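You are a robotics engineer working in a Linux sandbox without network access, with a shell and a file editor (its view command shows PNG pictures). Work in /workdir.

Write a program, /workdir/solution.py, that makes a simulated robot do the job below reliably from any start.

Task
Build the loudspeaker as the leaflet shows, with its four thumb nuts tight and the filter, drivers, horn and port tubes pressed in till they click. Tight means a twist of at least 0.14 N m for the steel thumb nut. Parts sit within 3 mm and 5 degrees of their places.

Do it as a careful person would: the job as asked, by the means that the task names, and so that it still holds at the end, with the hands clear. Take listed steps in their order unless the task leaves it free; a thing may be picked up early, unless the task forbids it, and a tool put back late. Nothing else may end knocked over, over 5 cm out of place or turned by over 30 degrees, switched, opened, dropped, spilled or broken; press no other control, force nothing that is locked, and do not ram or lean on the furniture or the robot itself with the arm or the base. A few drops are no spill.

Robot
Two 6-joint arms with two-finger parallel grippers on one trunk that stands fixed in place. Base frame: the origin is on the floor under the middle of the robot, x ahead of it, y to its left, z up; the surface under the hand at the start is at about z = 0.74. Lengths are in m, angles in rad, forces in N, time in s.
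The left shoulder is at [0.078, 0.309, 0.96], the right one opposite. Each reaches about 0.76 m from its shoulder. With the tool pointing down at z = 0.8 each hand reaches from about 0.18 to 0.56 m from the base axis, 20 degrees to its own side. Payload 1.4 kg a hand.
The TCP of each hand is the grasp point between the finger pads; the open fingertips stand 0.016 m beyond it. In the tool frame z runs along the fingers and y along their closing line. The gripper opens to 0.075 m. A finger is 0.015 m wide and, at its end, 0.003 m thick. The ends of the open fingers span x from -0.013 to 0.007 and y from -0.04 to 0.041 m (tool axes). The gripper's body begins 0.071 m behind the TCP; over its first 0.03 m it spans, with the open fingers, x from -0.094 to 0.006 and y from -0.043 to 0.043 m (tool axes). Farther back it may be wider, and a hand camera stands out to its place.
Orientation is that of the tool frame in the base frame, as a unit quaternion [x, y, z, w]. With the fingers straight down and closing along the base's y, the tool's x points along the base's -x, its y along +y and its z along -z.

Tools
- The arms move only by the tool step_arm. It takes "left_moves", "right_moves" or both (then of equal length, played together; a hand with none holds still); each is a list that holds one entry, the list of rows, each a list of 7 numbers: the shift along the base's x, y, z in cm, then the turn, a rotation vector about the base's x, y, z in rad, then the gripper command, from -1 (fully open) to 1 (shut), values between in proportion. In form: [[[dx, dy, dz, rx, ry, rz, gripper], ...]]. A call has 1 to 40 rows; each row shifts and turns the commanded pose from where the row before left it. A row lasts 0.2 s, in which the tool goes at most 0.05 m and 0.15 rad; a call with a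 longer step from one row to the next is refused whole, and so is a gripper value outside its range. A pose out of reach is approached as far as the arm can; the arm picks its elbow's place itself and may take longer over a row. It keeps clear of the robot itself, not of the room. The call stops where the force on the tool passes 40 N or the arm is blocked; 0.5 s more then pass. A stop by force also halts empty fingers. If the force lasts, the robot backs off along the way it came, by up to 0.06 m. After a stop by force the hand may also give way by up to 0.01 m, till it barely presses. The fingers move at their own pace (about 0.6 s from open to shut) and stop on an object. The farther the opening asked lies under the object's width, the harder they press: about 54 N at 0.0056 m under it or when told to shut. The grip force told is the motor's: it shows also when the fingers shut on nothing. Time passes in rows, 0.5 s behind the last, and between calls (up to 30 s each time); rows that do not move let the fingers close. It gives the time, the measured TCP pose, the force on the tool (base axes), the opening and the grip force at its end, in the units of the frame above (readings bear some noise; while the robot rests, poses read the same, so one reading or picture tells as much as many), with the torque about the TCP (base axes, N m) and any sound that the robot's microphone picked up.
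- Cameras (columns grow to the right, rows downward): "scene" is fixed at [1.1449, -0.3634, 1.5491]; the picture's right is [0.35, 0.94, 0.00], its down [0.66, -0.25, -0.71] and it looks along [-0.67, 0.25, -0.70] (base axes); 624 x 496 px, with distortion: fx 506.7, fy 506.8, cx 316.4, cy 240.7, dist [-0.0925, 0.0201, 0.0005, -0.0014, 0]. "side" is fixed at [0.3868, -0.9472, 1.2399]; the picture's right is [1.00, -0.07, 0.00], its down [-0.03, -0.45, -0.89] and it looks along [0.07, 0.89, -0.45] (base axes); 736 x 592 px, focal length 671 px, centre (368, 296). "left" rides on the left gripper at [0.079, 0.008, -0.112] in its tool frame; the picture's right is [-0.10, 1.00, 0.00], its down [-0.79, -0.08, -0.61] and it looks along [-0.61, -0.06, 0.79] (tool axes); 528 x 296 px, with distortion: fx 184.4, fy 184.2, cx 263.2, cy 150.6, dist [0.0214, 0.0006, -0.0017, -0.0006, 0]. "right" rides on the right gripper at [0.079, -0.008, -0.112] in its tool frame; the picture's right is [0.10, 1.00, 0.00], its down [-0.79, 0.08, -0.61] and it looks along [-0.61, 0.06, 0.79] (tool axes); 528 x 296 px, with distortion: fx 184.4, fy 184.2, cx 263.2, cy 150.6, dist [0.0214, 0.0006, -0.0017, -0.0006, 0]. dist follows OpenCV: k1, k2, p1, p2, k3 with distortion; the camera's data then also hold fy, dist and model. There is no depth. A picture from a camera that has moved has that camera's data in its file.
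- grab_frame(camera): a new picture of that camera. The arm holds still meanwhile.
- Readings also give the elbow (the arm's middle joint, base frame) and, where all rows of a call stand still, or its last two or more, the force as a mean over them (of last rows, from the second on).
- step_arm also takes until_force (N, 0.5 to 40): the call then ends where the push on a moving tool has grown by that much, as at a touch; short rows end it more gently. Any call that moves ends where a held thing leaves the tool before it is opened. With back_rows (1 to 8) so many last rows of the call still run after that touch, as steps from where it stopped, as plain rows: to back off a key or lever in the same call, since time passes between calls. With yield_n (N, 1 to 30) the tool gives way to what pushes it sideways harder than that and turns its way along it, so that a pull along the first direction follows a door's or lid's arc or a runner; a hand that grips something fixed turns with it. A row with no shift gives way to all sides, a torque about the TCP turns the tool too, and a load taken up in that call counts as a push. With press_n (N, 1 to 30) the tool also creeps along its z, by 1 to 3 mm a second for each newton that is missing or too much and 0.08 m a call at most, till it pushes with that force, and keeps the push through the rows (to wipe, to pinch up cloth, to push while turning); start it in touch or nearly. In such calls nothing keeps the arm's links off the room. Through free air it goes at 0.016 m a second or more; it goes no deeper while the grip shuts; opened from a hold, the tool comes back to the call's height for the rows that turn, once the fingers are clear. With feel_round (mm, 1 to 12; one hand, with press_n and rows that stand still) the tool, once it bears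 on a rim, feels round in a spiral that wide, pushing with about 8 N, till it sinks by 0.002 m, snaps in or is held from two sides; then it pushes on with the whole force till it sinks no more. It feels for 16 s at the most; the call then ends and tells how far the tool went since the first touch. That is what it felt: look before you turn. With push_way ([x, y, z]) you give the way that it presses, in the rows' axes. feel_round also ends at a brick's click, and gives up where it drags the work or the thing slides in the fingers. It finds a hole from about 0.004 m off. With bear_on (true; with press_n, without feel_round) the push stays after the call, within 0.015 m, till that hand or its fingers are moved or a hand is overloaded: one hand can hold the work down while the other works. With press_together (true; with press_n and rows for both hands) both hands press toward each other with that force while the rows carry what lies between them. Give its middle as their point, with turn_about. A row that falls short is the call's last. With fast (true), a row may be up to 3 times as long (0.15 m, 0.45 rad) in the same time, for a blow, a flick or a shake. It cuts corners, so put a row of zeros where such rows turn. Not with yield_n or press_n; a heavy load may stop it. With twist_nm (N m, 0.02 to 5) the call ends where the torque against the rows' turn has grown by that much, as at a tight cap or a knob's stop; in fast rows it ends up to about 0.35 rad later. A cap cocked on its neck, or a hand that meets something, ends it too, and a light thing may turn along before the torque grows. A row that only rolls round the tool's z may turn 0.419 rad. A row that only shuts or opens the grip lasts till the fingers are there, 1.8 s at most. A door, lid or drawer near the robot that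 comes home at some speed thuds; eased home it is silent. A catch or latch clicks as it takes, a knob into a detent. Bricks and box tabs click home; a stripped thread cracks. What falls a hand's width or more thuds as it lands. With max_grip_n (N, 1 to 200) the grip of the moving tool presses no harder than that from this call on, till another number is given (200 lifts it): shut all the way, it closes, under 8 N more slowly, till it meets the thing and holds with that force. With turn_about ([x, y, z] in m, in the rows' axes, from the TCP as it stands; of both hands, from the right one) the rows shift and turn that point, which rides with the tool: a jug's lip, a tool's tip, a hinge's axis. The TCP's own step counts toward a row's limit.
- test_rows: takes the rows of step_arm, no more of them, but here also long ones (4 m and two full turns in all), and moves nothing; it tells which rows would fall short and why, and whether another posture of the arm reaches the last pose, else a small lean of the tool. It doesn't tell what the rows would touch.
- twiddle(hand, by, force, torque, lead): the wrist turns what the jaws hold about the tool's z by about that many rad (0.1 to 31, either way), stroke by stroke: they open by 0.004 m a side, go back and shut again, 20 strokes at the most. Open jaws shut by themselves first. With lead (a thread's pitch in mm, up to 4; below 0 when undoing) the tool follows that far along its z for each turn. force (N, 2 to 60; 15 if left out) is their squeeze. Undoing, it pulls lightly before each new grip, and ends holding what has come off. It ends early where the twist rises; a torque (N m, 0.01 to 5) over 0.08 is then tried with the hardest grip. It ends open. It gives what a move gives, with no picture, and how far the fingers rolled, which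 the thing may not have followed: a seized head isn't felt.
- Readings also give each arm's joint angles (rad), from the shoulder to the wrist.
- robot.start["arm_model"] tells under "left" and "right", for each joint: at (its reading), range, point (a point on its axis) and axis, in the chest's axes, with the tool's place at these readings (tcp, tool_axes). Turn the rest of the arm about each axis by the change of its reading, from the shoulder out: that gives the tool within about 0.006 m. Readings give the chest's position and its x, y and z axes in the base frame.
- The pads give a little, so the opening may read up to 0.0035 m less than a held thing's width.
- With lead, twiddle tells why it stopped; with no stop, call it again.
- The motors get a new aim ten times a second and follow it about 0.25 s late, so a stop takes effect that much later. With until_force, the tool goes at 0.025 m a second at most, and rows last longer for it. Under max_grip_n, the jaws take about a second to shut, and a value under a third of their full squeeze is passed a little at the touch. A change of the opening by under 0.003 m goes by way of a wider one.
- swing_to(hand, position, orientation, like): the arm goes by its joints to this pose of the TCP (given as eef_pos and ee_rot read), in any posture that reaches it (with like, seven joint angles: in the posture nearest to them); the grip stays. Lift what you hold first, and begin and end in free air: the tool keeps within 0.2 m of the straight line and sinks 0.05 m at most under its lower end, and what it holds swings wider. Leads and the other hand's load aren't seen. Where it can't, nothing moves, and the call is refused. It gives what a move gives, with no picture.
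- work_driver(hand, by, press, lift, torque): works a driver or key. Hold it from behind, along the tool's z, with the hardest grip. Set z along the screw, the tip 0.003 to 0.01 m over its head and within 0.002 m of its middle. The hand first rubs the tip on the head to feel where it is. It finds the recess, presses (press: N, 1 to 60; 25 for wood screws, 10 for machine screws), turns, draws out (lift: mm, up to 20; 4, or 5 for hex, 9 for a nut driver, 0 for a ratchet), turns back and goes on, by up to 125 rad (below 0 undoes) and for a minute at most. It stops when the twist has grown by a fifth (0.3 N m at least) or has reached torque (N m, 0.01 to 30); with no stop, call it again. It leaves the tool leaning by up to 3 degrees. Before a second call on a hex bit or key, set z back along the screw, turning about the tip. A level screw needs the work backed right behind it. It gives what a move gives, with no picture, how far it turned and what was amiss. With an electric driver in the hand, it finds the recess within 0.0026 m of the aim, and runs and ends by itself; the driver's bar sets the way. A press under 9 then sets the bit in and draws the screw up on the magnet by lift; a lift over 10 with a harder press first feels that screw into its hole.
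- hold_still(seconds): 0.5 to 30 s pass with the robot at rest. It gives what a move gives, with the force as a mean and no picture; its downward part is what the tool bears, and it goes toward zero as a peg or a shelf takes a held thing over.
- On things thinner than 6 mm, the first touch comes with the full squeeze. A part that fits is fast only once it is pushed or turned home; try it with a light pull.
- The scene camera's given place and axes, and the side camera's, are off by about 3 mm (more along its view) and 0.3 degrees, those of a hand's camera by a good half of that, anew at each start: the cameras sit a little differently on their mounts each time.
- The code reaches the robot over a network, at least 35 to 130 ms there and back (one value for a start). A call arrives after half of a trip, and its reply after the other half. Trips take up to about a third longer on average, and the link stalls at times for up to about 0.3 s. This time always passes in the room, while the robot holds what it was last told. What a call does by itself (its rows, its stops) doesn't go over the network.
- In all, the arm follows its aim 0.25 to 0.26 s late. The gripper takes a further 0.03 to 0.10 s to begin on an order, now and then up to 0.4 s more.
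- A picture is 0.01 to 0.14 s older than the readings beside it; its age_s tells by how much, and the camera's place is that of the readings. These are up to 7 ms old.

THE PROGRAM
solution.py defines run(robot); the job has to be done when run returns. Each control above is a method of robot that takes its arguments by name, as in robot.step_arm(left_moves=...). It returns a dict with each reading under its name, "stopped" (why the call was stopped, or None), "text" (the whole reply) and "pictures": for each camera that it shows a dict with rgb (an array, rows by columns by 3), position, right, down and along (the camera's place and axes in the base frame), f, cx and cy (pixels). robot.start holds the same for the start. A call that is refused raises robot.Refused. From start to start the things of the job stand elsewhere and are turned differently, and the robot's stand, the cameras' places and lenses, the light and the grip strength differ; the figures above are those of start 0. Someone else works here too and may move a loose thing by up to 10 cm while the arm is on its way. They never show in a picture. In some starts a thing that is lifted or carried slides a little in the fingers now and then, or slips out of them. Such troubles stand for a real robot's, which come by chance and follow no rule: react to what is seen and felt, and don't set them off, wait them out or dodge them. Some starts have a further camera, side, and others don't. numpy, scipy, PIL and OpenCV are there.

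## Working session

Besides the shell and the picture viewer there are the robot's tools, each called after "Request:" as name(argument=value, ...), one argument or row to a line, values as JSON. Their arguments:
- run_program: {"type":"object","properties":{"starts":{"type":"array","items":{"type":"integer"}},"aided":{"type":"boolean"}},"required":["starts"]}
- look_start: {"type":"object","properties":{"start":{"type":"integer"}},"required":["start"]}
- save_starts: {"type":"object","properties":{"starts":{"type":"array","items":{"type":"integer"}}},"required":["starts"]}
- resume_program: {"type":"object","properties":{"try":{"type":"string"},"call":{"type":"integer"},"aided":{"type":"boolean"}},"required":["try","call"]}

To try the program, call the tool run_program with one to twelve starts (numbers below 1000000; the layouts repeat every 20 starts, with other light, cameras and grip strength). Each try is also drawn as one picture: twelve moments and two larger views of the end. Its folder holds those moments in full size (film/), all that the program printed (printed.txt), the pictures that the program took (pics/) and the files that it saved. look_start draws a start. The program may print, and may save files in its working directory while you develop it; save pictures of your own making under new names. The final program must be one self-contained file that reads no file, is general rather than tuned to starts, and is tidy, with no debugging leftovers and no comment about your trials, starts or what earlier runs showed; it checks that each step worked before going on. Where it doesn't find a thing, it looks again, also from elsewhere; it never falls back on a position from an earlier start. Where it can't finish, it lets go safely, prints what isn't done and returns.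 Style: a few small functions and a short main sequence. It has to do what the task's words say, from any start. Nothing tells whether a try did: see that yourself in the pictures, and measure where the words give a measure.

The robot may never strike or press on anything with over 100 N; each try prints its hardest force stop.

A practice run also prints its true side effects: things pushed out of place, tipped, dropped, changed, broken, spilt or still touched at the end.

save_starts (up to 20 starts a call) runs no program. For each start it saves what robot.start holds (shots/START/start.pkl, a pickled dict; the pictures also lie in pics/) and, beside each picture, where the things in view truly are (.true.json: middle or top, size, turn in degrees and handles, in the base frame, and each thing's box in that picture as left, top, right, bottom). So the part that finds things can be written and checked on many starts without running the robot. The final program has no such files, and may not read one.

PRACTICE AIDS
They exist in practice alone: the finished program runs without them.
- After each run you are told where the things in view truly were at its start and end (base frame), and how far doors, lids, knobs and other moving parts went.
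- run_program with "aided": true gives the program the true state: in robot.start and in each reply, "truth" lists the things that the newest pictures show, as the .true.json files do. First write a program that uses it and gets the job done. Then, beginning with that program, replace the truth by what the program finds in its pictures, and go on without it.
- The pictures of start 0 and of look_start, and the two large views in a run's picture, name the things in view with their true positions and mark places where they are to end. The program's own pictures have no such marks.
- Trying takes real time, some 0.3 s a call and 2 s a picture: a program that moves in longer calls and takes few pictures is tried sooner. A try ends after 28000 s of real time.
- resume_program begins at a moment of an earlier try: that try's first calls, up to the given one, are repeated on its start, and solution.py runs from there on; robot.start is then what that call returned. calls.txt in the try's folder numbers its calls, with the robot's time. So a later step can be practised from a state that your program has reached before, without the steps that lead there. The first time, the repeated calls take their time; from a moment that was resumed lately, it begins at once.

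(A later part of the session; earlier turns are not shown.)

```bash
cd /workdir && cat tracing.py faults.py dev_solution.py build.py ed.py; cat mock.py
```

```text
"""wraps the program's functions so that they log against the truth (if there is one)"""
import dev
from dev import *
import functools
B=[None]
def f1(v): return '['+' '.join('%.1f'%x for x in v)+']'
def true_of(part,pose=None):
    """nearest true thing of that kind: pose, tilt"""
    spy=B[0].robot; pose=part.pose if pose is None else pose
    c=[(flat(*t['centre'][:2],t['foot_top_z'][0],(t['yaw']+90)*DEG),t['tilt']) for t in spy.truth or [] if KIND.get(t['name'])==part.name]
    return min(c,key=lambda p:size(p[0][:3,3]-pose[:3,3])) if c else (None,0)
def vs(part,seat,pose=None):
    """true offset of the part from its seat, in the cabinet"""
    p,tilt=true_of(part,pose); c=true_of(B[0].cabinet)[0]
    if p is None or c is None: return 'T?'
    e=inverse(seat)@inverse(c)@p; per=360/KINDS[part.name].folds
    return 'T'+f1([*e[:3,3]*1e3,(yaw_of(e)/DEG+per/2)%per-per/2,tilt])
def wrap(owner,name,after,before=None):
    fn=getattr(owner,name)
    @functools.wraps(fn)
    def w(*a,**k):
        s=None
        try: s=before(*a,**k) if before else None
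        except Exception: log('TRACE',traceback.format_exc())
        r=fn(*a,**k)
        try:
            if after: after(r,s,*a,**k)
        except Exception: log('TRACE',traceback.format_exc())
        return r
    setattr(owner,name,w)
SEAT=[np.eye(4)]
def st(a): return 'w%.1f F%s Mz%.2f'%(a.width*1e3,f1(a.force),a.moment[2])
def n(): return '#%d'%B[0].robot.n
def clock(): return 't=%d'%B[0].robot.last['clock']
def here(a): return f1((inverse(SEAT[0])@inverse(B[0].cabinet.pose)@a.pose@a.hold)[:3,3]*1e3)
def a_look(v,s,b,a,view=None,focus=None):
    pickle.dump(dict(n=b.robot.n,side=a.side,cam=v.pose,tool=a.pose,mount=a.camera,width=a.width,held=a.held and a.held.name,hold=a.hold,things=[(t.name,t.pose) for t in b.things],seat=SEAT[0]),open('looks.pkl','ab'))
    if v.match:
        log(' ',n(),'look',a.side[0],'%.2f/%d'%v.marks.match(),'' if v.good else 'BAD(u%.2f)'%a.usual_match,f1(mm(v.marks.moved[:6])),' '.join('%s %.2f/%d'%(t.name[:3],*m) for t,m in v.match.items() if m[1]>15 and m[0]<.45 or t is focus))
    show(b.robot,v)
wrap(Bench,'look',a_look)
wrap(Bench,'follow_stray',lambda r,s,b,a,v,t:r and log('  STRAY',t.name,f1(mm(twist_to(s,t.pose))[[0,1,5]])),lambda b,a,v,t:t.pose)
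def a_held(m,s,b,a,v): log(' ',n(),'held %.2f/%d'%v.held_marks.match(),f1(mm(twist_to(s,a.hold))),'vs grasp',f1(mm(twist_to(a.grasped,a.hold))[[0,2,4]])); show(b.robot,v)
wrap(Bench,'look_at_held',a_held,lambda b,a,v:a.hold)
def b_take(b,p,plan): b.focus=p; log(n(),clock(),'TAKE',p.name,plan.arm.side,'worth %.2f lean %d drop %d'%(plan.worth,round(np.degrees(np.arccos(min(1,-plan.grip[2,2])))),round(plan.spin[2,3]*1e3)),f1(p.pose[:3,3]*1e3))
def a_take(r,s,b,p,plan): log(' ',n(),'taken',f1(mm(twist_to(inverse(plan.grip),plan.arm.hold))[[0,2,4]]),st(plan.arm),'tilt',true_of(p,plan.arm.pose@plan.arm.hold)[1])
wrap(dev,'grasp',a_take,b_take)
def a_line(r,s,b,a,seat,h,l=None): log(' ',n(),'lined',f1(offset(a,seat())*1e3),'cab',here(a),vs(a.held,SEAT[0],a.pose@a.hold))
wrap(dev,'line_up',a_line)
def a_circle(r,s,a,seat,rad,h,f,c=8): log('   ',n(),'r%.1f f%.1f'%(rad*1e3,f[1]),here(a),vs(a.held,SEAT[0],a.pose@a.hold),st(a))
wrap(dev,'circle',a_circle)
def a_sq(r,s,b,a): log(' ',n(),'squared',f1(mm(twist_to(s,a.hold))),st(a),true_of(a.held,a.pose@a.hold)[1])
wrap(dev,'square_up',a_sq,lambda b,a:a.hold)
wrap(dev,'let_go',None,lambda b,a:log(' ',n(),'let go at',here(a),vs(a.held,SEAT[0],a.pose@a.hold),st(a)))
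def a_in(r,p,b,plan,seat):
    e=inverse(seat)@inverse(b.cabinet.pose)@p.pose
    log(n(),clock(),'SET',p.name,'seen',f1([*e[:3,3]*1e3,(yaw_of(e)/DEG+45)%90-45]),vs(p,seat),'fast' if p.fast else '')
wrap(dev,'set_in',a_in,lambda b,plan,seat:plan.arm.held)
def a_push(r,s,a,poses,f,point,**k):
    if point is TIP:
        p=true_of(a.held,a.pose@a.hold)[0]; log('   ',n(),'stroke %.1f'%a.held.turns,f1(mm(twist_to(poses[-1],a.pose))),st(a),'true z %.0f yaw %.0f'%(p[2,3]*1e3,yaw_of(p)/DEG) if p is not None else '')
    elif a.held.name=='nut' and len(poses)==6: log('   ',n(),'rub',here(a),vs(a.held,SEAT[0],a.pose@a.hold),st(a))
wrap(Arm,'push',a_push)
wrap(dev,'grip_anew',lambda r,s,a,seat:log('   ',n(),'anew',here(a),vs(a.held,SEAT[0],a.pose@a.hold),st(a),'tip %.1f'%(1e3*(apply(a.pose,TIP)[2]-seat[2,3]))))
def b_free(b,seat): log(n(),clock(),'TROUBLE',traceback.format_exc().strip().split('\n')[-1],'<',' < '.join(f.name for f in traceback.extract_tb(sys.exc_info()[2])[::-1] if f.name!='w'))
wrap(dev,'free_hands',None,b_free)
wrap(dev,'find_again',lambda r,s,b,t,seat:log(n(),clock(),'FOUND',t.name,f1(t.pose[:3,3]*1e3),'was',f1(s[:3,3]*1e3),'true',true_of(t)[0] is not None and f1([*true_of(t)[0][:3,3]*1e3,true_of(t)[1]])),lambda b,t,seat:t.pose)
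wrap(dev,'best_guess',lambda r,s,*a:r and log('  guess %.2f'%r.likeness,f1(r.pose[:3,3]*1e3)))
def a_survey(r,s,b):
    log(n(),clock(),'SURVEY')
    for t in b.things:
        p=true_of(t)[0]; log('   ',t.name,'%.2f'%t.likeness,f1([*t.pose[:3,3]*1e3,yaw_of(t.pose)/DEG]),f1(mm(twist_to(p,t.pose))[:3]) if p is not None else '')
wrap(dev,'survey',a_survey)
def b_fit(b,name,seat):
    SEAT[0]=seat; checkpoint(b.robot,b,[s is seat for _,s in LEAFLET].index(True))
wrap(dev,'fit_part',None,b_fit)
_init=Bench.__init__
def init(b,robot): _init(b,robot); B[0]=b
Bench.__init__=init
dev.print=lambda *a:(log('PRINT',*a),print(*a))
def traced(robot):
    try: dev.run(Spy(robot))
    except Exception: log('CRASH',traceback.format_exc()); print('CRASH',traceback.format_exc()[-300:])
def resume(robot,run,first,last=None):
    spy,b=restore(robot,f'/workdir/runs/{run}/ck_{first}.pkl'); b.robot=spy; B[0]=b
    b.cabinet.shape.fitted=[(SHAPES[name],p) for (name,_),(_,p) in zip(LEAFLET,b.cabinet.shape.fitted)]
    for t in b.things:
        if t is not b.cabinet: t.shape=SHAPES[t.name]
    try:
        for step in LEAFLET[first:last]: dev.fit_part(b,*step)
        dev.withdraw(b)
    except Exception: log('CRASH',traceback.format_exc()); print('CRASH',traceback.format_exc()[-300:])
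"""practice only: puts errors in on purpose, to see the recoveries work"""
from tracing import *
count={'driver':0,'nut':0}
_grasp=dev.grasp
def grasp_low(b,p,plan):
    if p.name=='driver':
        count['driver']+=1
        if count['driver']==1: log('FAULT grip 3.5 mm too low'); plan.take=raised(plan.take,-.0035)
    return _grasp(b,p,plan)
dev.grasp=grasp_low
_onto=dev.onto_stud
def onto_off(arm,seat):
    count['nut']+=1
    if count['nut'] in(1,2):
        log('FAULT nut aimed 2.5 mm off'); a=np.random.rand()*6.28; seat=seat@flat(.0025*np.cos(a),.0025*np.sin(a),0)
        arm.move(raised(seat,.012)@inverse(arm.hold))
    return _onto(arm,seat)
dev.onto_stud=onto_off
import sys; sys.path.insert(0,'/workdir')
from tracing import traced as run
import glob
open('/workdir/solution.py','w').write('\n\n'.join(open(f).read().strip('\n')+'\n' for f in sorted(glob.glob('/workdir/src/*.py'))))
def sub(f,a,b):
    f='/workdir/'+(f if '.py' in f else __import__('glob').glob('src/'+f+'_*.py')[0])
    s=open(f).read(); assert s.count(a)==1,(f,a,s.count(a)); open(f,'w').write(s.replace(a,b))
"""kinematic stand-in: follows rows exactly, blank pictures; reports least clearance along paths"""
import sys,os
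from tracing import *
from lib_dev import load,truth
class Mock:
    Refused=ValueError
    def __init__(s,k):
        s.start=load(k); s.start['truth']=truth(k); s.state={a:b for a,b in s.start.items() if a not in('pictures','truth','arm_model')}; s.state['text']=''
        s.arms={h:Arm(s,h,Belief()) for h in('left','right')}; s.worst={}; s.strokes=0
        for a in s.arms.values(): a.errors[:]=0; a.cmd=a.chain(a.joints)[0]
    def grab_frame(s,camera):
        p=dict(s.start['pictures'][camera]); p['rgb']=p['rgb']*0+100; return {'pictures':{camera:p},'text':''}
    def step_arm(s,left_moves=None,right_moves=None,**k):
        heard=None
        for h,m in(('left',left_moves),('right',right_moves)):
            if not m: continue
            a=s.arms[h]; me=getattr(B[0],h); assert len(m[0])<=40
            s.state[h+'_moment']=[0,0,.4 if me.held and me.held.turns>5.8 else 0]
            for r in m[0]:
                a.cmd=nudged(a.cmd,np.r_[np.array(r[:3])/100,r[3:6]]); a.joints,ok=a.approach(a.cmd,a.joints,.3); s.low=min(getattr(s,'low',9),a.joints[2]); s.state['clock']+=.2
                w=(1-r[6])/2*OPEN; w=max(w,KINDS[B[0].focus.name].width*MM) if w==0 else w
                if size(r[:3])>.4 or size(r[3:6])>.06:
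                    g=B[0].room(me.pose_at(a.joints),w,getattr(B[0],'focus',None))
                    if g<-.001: s.worst[B[0].robot.n+1]=min(g,s.worst.get(B[0].robot.n+1,0))
            q=a.joints-me.slack-me.strain; P=a.chain(q)[0]; s.state['clock']+=.6
            s.state.update({h+'_joint angles':np.insert(q,2,0),h+'_eef_pos':P[:3,3],h+'_ee_rot':Rotation.from_matrix(P[:3,:3]).as_quat(),h+'_gripper_width':w})
            if me.held and me.held.name not in('nut','pad') and size((inverse(B[0].cabinet.pose@SEAT[0])@me.pose_at(q)@me.hold)[:3,3])<.002: heard='snap' if me.held.name not in('brace','baffle') else None
        return dict(s.state,stopped=None,heard=heard)
os.makedirs('/tmp/mock',exist_ok=True); os.chdir('/tmp/mock')
if os.path.exists('log.txt'): os.remove('log.txt')
Bench.look=lambda b,a,v=None,focus=None:None; Bench.sight=lambda *a:None; Bench.look_at_held=lambda *a:0; Arm.find_fingers=lambda *a:0; _o=dev.onto_stud; dev.onto_stud=lambda a,s:_o(a,s) or True
for k in map(int,sys.argv[1:]):
    m=Mock(k); spy=Spy(m); b=Bench(spy); from_truth(b,truth(k)); c=b.named('cabinet')[0]; b.cabinet.pose=c.pose; b.forget(c); b.put(b.cabinet,ROUGH); b.stand=raised(b.named('baffle')[0].pose,-.016)
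    for arm in b.arms[::-1]:
        b.use(arm); arm.travel(flat(*arm.pivots[0, :2], 0, -arm.outward * np.pi / 3) @ grip_pose((0.24, 0, 0.98), 0, 0))
    for arm,pose in lookouts(b): b.use(arm); arm.travel(pose)
    if m.worst: print(k,'survey',m.worst)
    for name,seat in LEAFLET:
        m.worst={}
        try: dev.fit_part(b,name,seat)
        except Trouble as e: print(k,name,e); traceback.print_exc(limit=-4); break
        if m.worst: print(k,name,{a:round(v*1e3) for a,v in m.worst.items()})
    dev.withdraw(b)
    print(k,'calls',spy.n,'clock %.0f'%m.state['clock'],'least elbow %.2f'%m.low)
```

```bash
cd /workdir && ls runs | tail -12; grep -n "checkpoint" runs/020_start101/log.txt | head -12; grep -n "checkpoint" runs/020_start105/log.txt | head -12; awk '/== checkpoint 6 /,/== checkpoint 8 /' runs/020_start105/log.txt | grep -v "look\|held" | head -90
```

```text
019_start77
019_start78
019_start79
019_start80
020_start101
020_start102
020_start103
020_start105
020_start106
020_start107
020_start108
020_start109
34:== checkpoint 0 at call 27 t=36.6
50:== checkpoint 1 at call 44 t=69.0
77:== checkpoint 2 at call 80 t=127.2
101:== checkpoint 3 at call 114 t=180.8
133:== checkpoint 4 at call 158 t=267.8
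146:== checkpoint 5 at call 177 t=304.2
162:== checkpoint 6 at call 194 t=328.5
199:== checkpoint 7 at call 271 t=539.3
34:== checkpoint 0 at call 27 t=35.3
50:== checkpoint 1 at call 46 t=69.1
77:== checkpoint 2 at call 84 t=130.5
103:== checkpoint 3 at call 119 t=186.8
137:== checkpoint 4 at call 168 t=296.3
150:== checkpoint 5 at call 188 t=331.4
166:== checkpoint 6 at call 206 t=356.6
205:== checkpoint 7 at call 284 t=572.6
376:== checkpoint 8 at call 691 t=1374.6
422:== checkpoint 9 at call 783 t=1618.6
462:== checkpoint 10 at call 874 t=1841.0
490:== checkpoint 11 at call 907 t=1885.6
== checkpoint 6 at call 206 t=356.6
#206 t=356 TAKE nut right worth 0.99 lean 12 drop 0 [412.5 -332.5 748.2]
  #211 taken [0.3 0.6 -0.0] w20.2 F[-0.6 -0.4 1.5] Mz-0.01 tilt 0
  #216 lined [0.4 0.5 12.3] cab [-0.6 0.3 12.3] T[-1.6 0.3 11.0 4.0 1.0]
FAULT nut aimed 2.5 mm off
    #218 r0.5 f0.5 [-2.2 2.0 8.5] T[-3.7 1.2 8.0 3.0 1.0] w20.2 F[2.8 -0.1 2.9] Mz0.02
    #219 rub [-1.5 4.4 7.8] T[-2.8 3.2 8.0 -4.0 1.0] w20.2 F[-4.0 -1.9 -0.6] Mz0.05
    #220 rub [-3.3 0.0 7.8] T[-4.7 1.1 8.0 4.0 1.0] w20.2 F[-2.4 1.0 0.8] Mz-0.05
    #221 rub [-0.9 1.3 6.4] T[1.6 -0.5 6.0 -3.0 0.0] w20.5 F[2.4 -1.0 2.6] Mz0.09
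    #222 stroke 0.0 [-1.2 0.2 -0.3 0.5 0.5 0.3] w20.8 F[-5.3 -0.6 0.8] Mz0.02 true z 832 yaw -74
    #226 stroke 0.5 [-0.2 0.5 -1.2 0.2 0.3 0.3] w20.5 F[-7.9 -1.1 1.2] Mz0.05 true z 832 yaw 106
    #230 stroke 1.0 [-0.2 0.2 -1.1 0.3 0.3 -0.2] w20.5 F[-9.0 -0.7 0.2] Mz0.01 true z 832 yaw -73
    #234 stroke 1.5 [-0.3 0.1 -1.1 0.5 0.3 -0.2] w20.3 F[-2.7 -0.9 -0.5] Mz0.04 true z 831 yaw 107
    #238 stroke 2.0 [-0.4 0.5 -0.7 0.8 0.7 -0.2] w20.3 F[-3.3 -1.3 -1.1] Mz0.06 true z 831 yaw -73
    #242 stroke 2.5 [-0.0 0.2 -0.8 0.5 0.5 -0.1] w20.4 F[-3.8 -0.4 0.3] Mz0.04 true z 830 yaw 108
    #246 stroke 3.0 [-0.5 1.1 -1.1 0.7 0.8 -0.3] w20.6 F[-4.5 -0.3 -0.9] Mz0.01 true z 830 yaw -71
    #250 stroke 3.5 [0.3 0.2 -0.7 0.5 0.3 0.1] w20.3 F[4.2 0.4 0.5] Mz0.10 true z 829 yaw 110
    #254 stroke 4.0 [-0.3 -0.4 -1.0 0.5 0.6 -0.3] w20.2 F[-3.9 -0.8 0.6] Mz0.07 true z 829 yaw -70
    #258 stroke 4.5 [-0.7 0.5 -1.4 0.5 0.2 0.1] w20.6 F[-7.1 0.5 0.2] Mz0.04 true z 828 yaw 111
    #262 stroke 5.0 [-0.3 0.7 -1.4 0.4 0.5 -0.1] w20.3 F[-10.2 0.3 0.0] Mz-0.04 true z 828 yaw -69
    #266 stroke 5.5 [-0.2 -0.8 -0.5 0.1 0.3 -0.2] w20.5 F[1.6 -0.7 -0.9] Mz0.05 true z 827 yaw -99
    #267 stroke 5.5 [-0.4 -0.3 -0.6 0.0 0.2 -0.1] w20.5 F[2.8 0.9 0.2] Mz0.01 true z 827 yaw -128
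    #268 stroke 5.5 [-0.6 -0.2 -0.9 -0.0 0.2 0.1] w20.5 F[-1.7 1.1 -1.8] Mz0.07 true z 827 yaw -157
    #269 stroke 5.5 [-0.2 -0.2 -0.8 0.1 0.4 0.0] w20.5 F[-1.9 0.4 0.1] Mz0.05 true z 827 yaw 175
    #270 stroke 5.5 [-0.3 0.2 -0.5 0.1 0.3 -0.1] w20.5 F[-5.5 -0.6 0.1] Mz0.05 true z 827 yaw 146
    #271 stroke 5.5 [0.3 0.5 -0.1 0.4 0.3 -0.1] w20.5 F[3.7 1.7 0.0] Mz-0.04 true z 827 yaw 117
    #272 stroke 5.5 [0.1 0.4 -0.6 0.3 0.3 0.0] w20.5 F[-2.8 -0.2 0.4] Mz0.05 true z 827 yaw 110
    #276 stroke 6.0 [-0.4 -0.2 -0.4 -0.0 0.1 0.6] w20.0 F[4.8 0.2 -0.7] Mz0.08 true z 827 yaw 82
    #277 stroke 6.0 [-0.7 -0.4 -1.1 -0.3 0.1 2.4] w20.0 F[0.2 0.7 -1.2] Mz0.38 true z 827 yaw 58
    #281 stroke 6.2 [-0.1 -0.1 -0.9 -0.1 0.2 3.4] w20.6 F[-1.4 -1.5 -0.9] Mz0.53 true z 827 yaw 47
  #281 let go at [-2.0 -0.8 -0.4] T[1.6 -0.5 0.0 6.0 0.0] w20.6 F[-1.4 -1.5 -0.9] Mz0.53
#284 t=572 SET nut seen [-0.0 -0.6 1.5 0.1] T[1.6 -0.5 0.0 6.0 0.0] fast
== checkpoint 7 at call 284 t=572.6
#284 t=572 TAKE nut right worth 0.99 lean 12 drop 0 [412.2 -380.5 748.1]
  #289 taken [0.8 0.3 -0.1] w20.7 F[1.8 -0.1 2.0] Mz0.00 tilt 0
  #292 lined [-0.4 0.1 25.9] cab [-213.7 -134.5 -53.4] T[-212.6 -135.5 -53.0 -2.0 0.0]
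  #293 let go at [-213.7 -133.7 -79.9] T[-212.6 -135.5 -79.0 -3.0 0.0] w20.7 F[-3.3 -3.8 1.7] Mz-0.01
#296 t=595 TAKE nut left worth 0.88 lean 34 drop 0 [375.3 -11.0 748.0]
  STRAY right tray [-13.9 -6.1 5.7]
  #303 taken [-0.6 -0.7 -0.1] w20.4 F[0.5 -0.6 0.5] Mz0.04 tilt 1
  #309 lined [0.6 -0.8 12.9] cab [0.9 -0.5 12.9] T[1.6 -1.2 13.0 5.0 2.0]
FAULT nut aimed 2.5 mm off
    #311 r0.5 f0.5 [3.6 -1.4 8.6] T[4.6 -1.0 8.0 5.0 1.0] w20.4 F[6.0 -2.6 2.0] Mz-0.03
    #312 rub [6.0 -0.4 7.5] T[6.6 -1.9 7.0 -3.0 1.0] w20.4 F[5.5 -4.2 -0.1] Mz-0.01
    #313 rub [0.8 0.0 7.6] T[2.5 -0.2 8.0 5.0 1.0] w20.4 F[-5.0 2.8 0.8] Mz-0.03
    #314 rub [5.4 -4.4 6.5] T[5.9 -6.0 7.0 -3.0 2.0] w20.4 F[-9.7 3.7 -0.1] Mz0.06
    #315 rub [7.1 -2.1 5.7] T[7.8 -3.8 5.0 5.0 1.0] w20.4 F[-1.3 1.9 -1.2] Mz-0.10
    #316 stroke 0.0 [-3.0 -6.2 -0.9 -0.9 0.7 -0.4] w20.4 F[-2.7 -2.0 0.8] Mz0.06 true z 832 yaw 41
    #320 stroke 0.2 [-8.6 0.9 1.9 0.0 2.2 0.5] w20.3 F[-7.0 0.4 0.9] Mz0.06 true z 823 yaw -22
    #324 stroke 0.4 [-4.7 -2.1 1.3 -0.1 1.2 0.2] w20.8 F[6.3 -1.8 2.4] Mz0.08 true z 827 yaw -95
    #328 stroke 0.7 [-2.8 0.2 -0.8 -0.1 0.9 0.2] w20.6 F[-8.1 2.2 0.0] Mz0.03 true z 827 yaw -175
    #332 stroke 0.9 [0.3 -1.6 0.1 -0.4 0.2 0.2] w20.1 F[-6.8 1.1 -0.5] Mz0.04 true z 827 yaw 106
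    #336 stroke 1.1 [0.2 -1.2 -0.5 -0.2 0.2 0.2] w20.7 F[-9.7 1.1 -0.8] Mz0.05 true z 827 yaw 24
    #340 stroke 1.3 [-1.5 1.6 -0.0 0.3 0.4 0.5] w20.7 F[-5.2 0.4 0.1] Mz0.00 true z 827 yaw -56
    #344 stroke 1.6 [0.0 -0.4 -0.2 -0.1 0.2 0.3] w19.8 F[-4.6 0.7 -0.3] Mz0.00 true z 827 yaw -134
    #348 stroke 1.8 [-0.7 0.0 -0.6 0.2 0.1 0.2] w20.7 F[1.0 0.0 0.0] Mz-0.01 true z 827 yaw 145
    #352 stroke 2.0 [-0.2 1.4 -0.3 0.0 0.6 0.4] w20.7 F[-4.0 1.4 0.0] Mz0.07 true z 827 yaw 65
    #356 stroke 2.2 [0.3 0.4 -0.0 0.4 0.4 0.3] w20.3 F[-4.6 0.8 -0.7] Mz0.06 true z 827 yaw -15
    #360 stroke 2.4 [0.9 -0.5 0.2 -0.3 0.0 0.5] w20.4 F[-5.0 1.4 0.4] Mz0.03 true z 827 yaw -94
    #364 stroke 2.7 [-0.8 1.3 0.5 0.1 0.3 0.2] w20.5 F[-4.1 1.2 -0.5] Mz0.04 true z 827 yaw -174
    #368 stroke 2.9 [-0.9 1.4 -0.4 0.3 0.5 0.5] w20.3 F[-4.5 0.9 -0.2] Mz0.04 true z 827 yaw 106
    #372 stroke 3.1 [1.3 0.3 1.0 0.2 0.3 0.2] w20.7 F[8.4 -2.6 2.4] Mz0.07 true z 827 yaw 26
    #376 stroke 3.3 [1.4 -0.6 0.4 0.0 -0.1 0.0] w20.5 F[6.3 -1.9 0.1] Mz0.09 true z 827 yaw -54
    #380 stroke 3.6 [-0.0 0.0 -0.2 0.1 0.0 -0.2] w20.2 F[-5.4 0.8 0.0] Mz0.00 true z 827 yaw -135
    #384 stroke 3.8 [0.1 0.2 -0.6 -0.1 0.6 0.1] w21.0 F[-5.3 1.3 0.4] Mz-0.01 true z 827 yaw 145
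    #388 stroke 4.0 [0.5 0.3 0.1 -0.1 0.2 0.3] w20.5 F[-8.2 1.7 -1.3] Mz0.01 true z 827 yaw 64
    #392 stroke 4.2 [1.4 -0.7 1.0 -0.0 -0.2 -0.1] w20.1 F[3.0 -1.2 -0.3] Mz0.00 true z 827 yaw -15
    #396 stroke 4.4 [1.3 0.3 0.1 -0.1 0.3 0.1] w20.5 F[-11.0 2.0 -0.9] Mz0.05 true z 827 yaw -95
    #400 stroke 4.7 [1.1 0.4 0.5 -0.2 0.0 0.2] w20.6 F[-12.1 2.8 -0.2] Mz0.04 true z 827 yaw -175
    #404 stroke 4.9 [-4.7 0.8 -1.2 0.2 1.3 0.4] w20.4 F[-7.3 1.1 -1.4] Mz0.05 true z 827 yaw 106
    #408 stroke 5.1 [0.4 0.9 -0.1 -0.3 -0.2 0.2] w20.7 F[-8.6 1.7 -0.2] Mz0.01 true z 827 yaw 28
    #412 stroke 5.3 [-2.1 1.5 0.3 0.0 0.8 0.3] w20.3 F[-7.7 1.6 -0.3] Mz0.04 true z 827 yaw -51
    #417 stroke 5.6 [0.7 -0.4 -0.7 0.0 0.5 0.2] w20.5 F[-3.8 2.1 0.5] Mz-0.02 true z 827 yaw -79
    #418 stroke 5.6 [0.4 0.0 -0.5 -0.1 0.4 -0.0] w20.5 F[-9.2 2.1 0.5] Mz0.08 true z 827 yaw -108
    #419 stroke 5.6 [-0.1 -0.2 0.2 -0.0 0.4 0.4] w20.5 F[1.1 -0.3 -0.4] Mz0.03 true z 827 yaw -129
    #423 stroke 5.8 [2.1 0.0 0.4 -0.5 -0.2 0.3] w20.5 F[2.5 -2.1 0.8] Mz0.02 true z 827 yaw -161
    #424 stroke 5.8 [1.0 1.3 0.9 -0.2 0.1 0.3] w20.5 F[-2.4 0.7 0.1] Mz0.03 true z 827 yaw 170
    #425 stroke 5.8 [0.1 0.9 0.7 -0.2 0.3 0.4] w20.5 F[-5.6 0.6 1.0] Mz0.01 true z 827 yaw 148
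    #429 stroke 6.0 [1.8 0.6 -0.4 -0.2 -0.0 0.5] w20.7 F[3.3 -2.4 -1.3] Mz0.05 true z 827 yaw 120
    #430 stroke 6.0 [1.1 0.6 0.0 0.2 0.1 0.6] w20.7 F[-4.0 0.3 0.4] Mz0.07 true z 827 yaw 91
    #431 stroke 6.0 [-0.7 0.8 0.2 0.1 0.5 0.2] w20.7 F[-7.4 1.9 0.0] Mz0.04 true z 827 yaw 69
    #435 stroke 6.2 [0.8 0.3 -1.1 -0.1 0.3 -0.1] w20.2 F[-0.7 -0.4 -0.1] Mz0.03 true z 827 yaw 38
    #436 stroke 6.2 [0.8 0.7 -0.5 -0.1 0.6 0.1] w20.2 F[-3.5 0.7 0.0] Mz0.00 true z 827 yaw 9
    #437 stroke 6.2 [-0.3 1.2 -0.4 -0.0 0.7 0.5] w20.2 F[-5.4 1.4 -1.5] Mz0.05 true z 827 yaw -12
    #441 stroke 6.4 [0.9 -0.8 -0.4 0.2 -0.0 0.2] w20.9 F[-4.9 0.9 0.1] Mz0.04 true z 827 yaw -43
    #442 stroke 6.4 [0.8 -0.4 0.6 -0.1 0.2 0.3] w20.9 F[-3.2 0.9 0.4] Mz0.03 true z 827 yaw -72
    #443 stroke 6.4 [0.3 0.8 0.9 0.3 0.1 0.4] w20.9 F[-5.3 0.8 -0.8] Mz0.04 true z 827 yaw -93
    #447 stroke 6.7 [1.2 -0.6 -1.1 -0.1 -0.0 0.1] w20.3 F[-1.1 0.9 -0.9] Mz0.06 true z 827 yaw -122
    #448 stroke 6.7 [0.5 0.4 -0.3 -0.0 0.2 0.2] w20.3 F[-11.8 3.7 -0.2] Mz0.07 true z 827 yaw -151
    #449 stroke 6.7 [-0.1 -0.7 -0.5 -0.2 0.4 0.3] w20.3 F[-13.3 2.5 -0.3] Mz-0.01 true z 827 yaw -173
```

```bash
cd /workdir && cat src/f_plan.py
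```

```text
# ---------------------------------------------------------------- choosing how to hold a part

@dataclass
class Kind:
    """How a kind of part is gripped and set in; lengths in mm."""
    width: float          # between the pads
    level: float          # of the fingertips above its foot
    folds: int            # how many turns about the upright look alike
    hover: float          # how high over its seat it is lined up
    entry: float          # how high over its seat it first meets something
    spare: float = 7      # between each pad and the part when the hand comes down
    yaws: tuple = (0,)    # the ways that the hand may lean
    across: float = 0     # where the pads' middle lies along the part's x
    shifts: tuple = (3,)  # how far the fingertips may stand back from its middle
    rolls: tuple = (0,)   # how far the hand may be rolled while it takes the part
    landings: tuple = ((0, 0),)   # where reach is short: how far it may be tilted, and how high it may be let go
    play: float = 3       # between each pad and the part when it is let go


KINDS = {'filter': Kind(35.5, 11, 2, 75, 5, 8),
         'brace': Kind(5.5, 54, 2, 74, 66, 11, (90,), rolls=(0, 5, 10, 14, 17, 20, 23, 26)),
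         'pad': Kind(50.3, 10, 2, 75, 0, yaws=(90,), shifts=(3, 12, 20, 27), play=1.75,
                     landings=((0, 0), (2, 0), (4, 0), (0, 3), (2, 3), (2, 6), (4, 9), (6, 12), (8, 15))),
         'baffle': Kind(60.5, -4, 1, 30, 17, 6.5, (90, -90), -34.7),
         'nut': Kind(21, 3.5, 24, 16, 8),
         'driver': Kind(53.5, 39.5, 24, 44, 36),
         'horn': Kind(49.5, 39.5, 4, 44, 36),
         'port': Kind(31.5, 39, 24, 44, 36)}
LEANS = (12, 18, 6, 23, 0, 27, 31, 34, 37, 40, 43)


def grip_on(kind, yaw, lean, shift, roll=0.0):
    """The tool's pose in the part's frame."""
    tip = flat(kind.across * MM, 0, kind.level * MM, yaw * DEG)
    return tip @ grip_pose((-shift * MM, 0, 0), 0, lean * DEG, roll * DEG)


def fitness(bench, arm, pose, opening, rise, without):
    """From 1 down to 0 or less: how well the arm can come straight down to a pose."""
    ease = arm.ease([pose, raised(pose, rise)]) / 0.05
    return ease if ease <= 0 else min(ease, bench.room(pose, opening, without) / 0.002, 1)


def best_stance(bench, arm, part, place, grip, rolls, spare, rise):
    """The best of the ways to hold a part at that place with that grip: its worth, the part's turn and the hand's roll."""
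    kind, best, ways = KINDS[part.name], (0, None, 0), []
    for angle in np.arange(kind.folds) * 2 * np.pi / kind.folds:
        askew = yaw_of(place) + angle + grip[0] * DEG - arm.bearing(place[:3, 3])
        if np.cos(askew) > -0.5:
            ways += [(0.9 + 0.1 * np.cos(askew) - 0.02 * roll, flat(0, 0, 0, angle), roll * np.sign(np.sin(askew))) for roll in rolls]
    for worth, spin, roll in sorted(ways, key=lambda way: -way[0]):
        if worth > best[0]:
            worth *= fitness(bench, arm, place @ spin @ grip_on(kind, *grip, roll), (kind.width + 2 * spare) * MM, rise, part)
            best = max(best, (worth, spin, roll), key=lambda way: way[0])
    return best


@dataclass
class Plan:
    """How one arm takes a part and sets it down."""
    worth: float
    arm: Arm = None
    facing: np.ndarray = None   # the turn that brings the part's frame round to the hand
    take: np.ndarray = None     # the tool's pose in that frame as the part is taken
    grip: np.ndarray = None     # and while it is carried
    spin: np.ndarray = None     # that frame in the frame of the goal
    spare: float = 0            # between each pad and the part when the hand comes down, in mm


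def plan_move(bench, arms, part, source, goal, rise=0.01, landings=Kind.landings, leans=LEANS):
    """How one of these arms can best take the part at the source and set it down at the goal."""
    kind, best = KINDS[part.name], Plan(0.02)
    spare = kind.play + 1 if size((source - goal)[:2, 3]) < 0.03 and part.name == 'pad' else kind.spare
    grips = [(1 - 0.015 * i - 0.004 * shift - 0.02 * tilt - 0.03 * drop, (yaw, lean, shift), tilt, drop, arm)
             for i, lean in enumerate(LEANS) if lean in leans for yaw in kind.yaws for shift in kind.shifts
             for tilt, drop in landings for arm in arms]
    for worth, grip, tilt, drop, arm in sorted(grips, key=lambda g: -g[0]):
        if worth <= best.worth:
            break
        landing = frame((0, 0, (drop + 0.45 * kind.width * tilt * DEG) * MM), turn((0, -tilt * DEG, 0)))
        there, spin, _ = best_stance(bench, arm, part, goal @ landing, grip, (0,), kind.play, rise - drop * MM)
        if worth * there > best.worth:
            here, facing, roll = best_stance(bench, arm, part, source, grip, kind.rolls, spare, 0.01)
            if worth * there * here > best.worth:
                best = Plan(worth * there * here, arm, facing, grip_on(kind, *grip, roll), grip_on(kind, *grip), landing @ spin, spare)
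    return best


def plan_route(bench, part, goal):
    """The next move toward the goal, and the place where the part is to be gripped anew, if it has to."""
    kind, arms, leans = KINDS[part.name], bench.arms, LEANS
    if part.name == 'nut':
        arms = [bench.nearest_arm(goal)]
        leans = plan_strokes(bench, arms[0], part, goal)[:1]

    def last_move(source):
        return plan_move(bench, arms, part, source, goal, min(kind.hover, kind.entry + 12) * MM, kind.landings, leans)

    plan = last_move(part.pose)
    best = plan.worth, plan, None
    for spot in bench.resting_places(part)[:2]:
        if best[0] < 0.5 and part.name not in ('baffle', 'brace') and size(spot[:2, 3] - part.pose[:2, 3]) > 0.02:
            plan = plan_move(bench, bench.arms, part, part.pose, spot)
            best = max(best, (0.8 * min(plan.worth, last_move(spot).worth), plan, spot), key=lambda way: way[0])
    if best[1].arm is None:
        raise Trouble(f'neither arm can bring the {part.name} to its place')
    return best[1:]


def plan_strokes(bench, arm, nut, seat):
    """The lean, and the angles through which the hand can best turn a nut clockwise on its stud."""
    kind, ways = KINDS['nut'], []
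    angles = arm.bearing(seat[:3, 3]) - yaw_of(seat) + np.arange(90, -91, -10) * DEG
    for lean in LEANS[:9]:
        grip, run = grip_on(kind, 0, lean, kind.shifts[0]), []
        for angle in angles:
            good = fitness(bench, arm, seat @ flat(0, 0, 0, angle) @ grip, (kind.width + 12) * MM, 0.008, nut) > 0.7
            run = run + [angle] if good else []
            if len(run) > 3:
                ways.append((len(run) - 0.2 * abs(lean - 12), lean, run))
    if not ways:
        raise Trouble('there is no room to turn the nut')
    return max(ways, key=lambda way: way[0])[1:]
```

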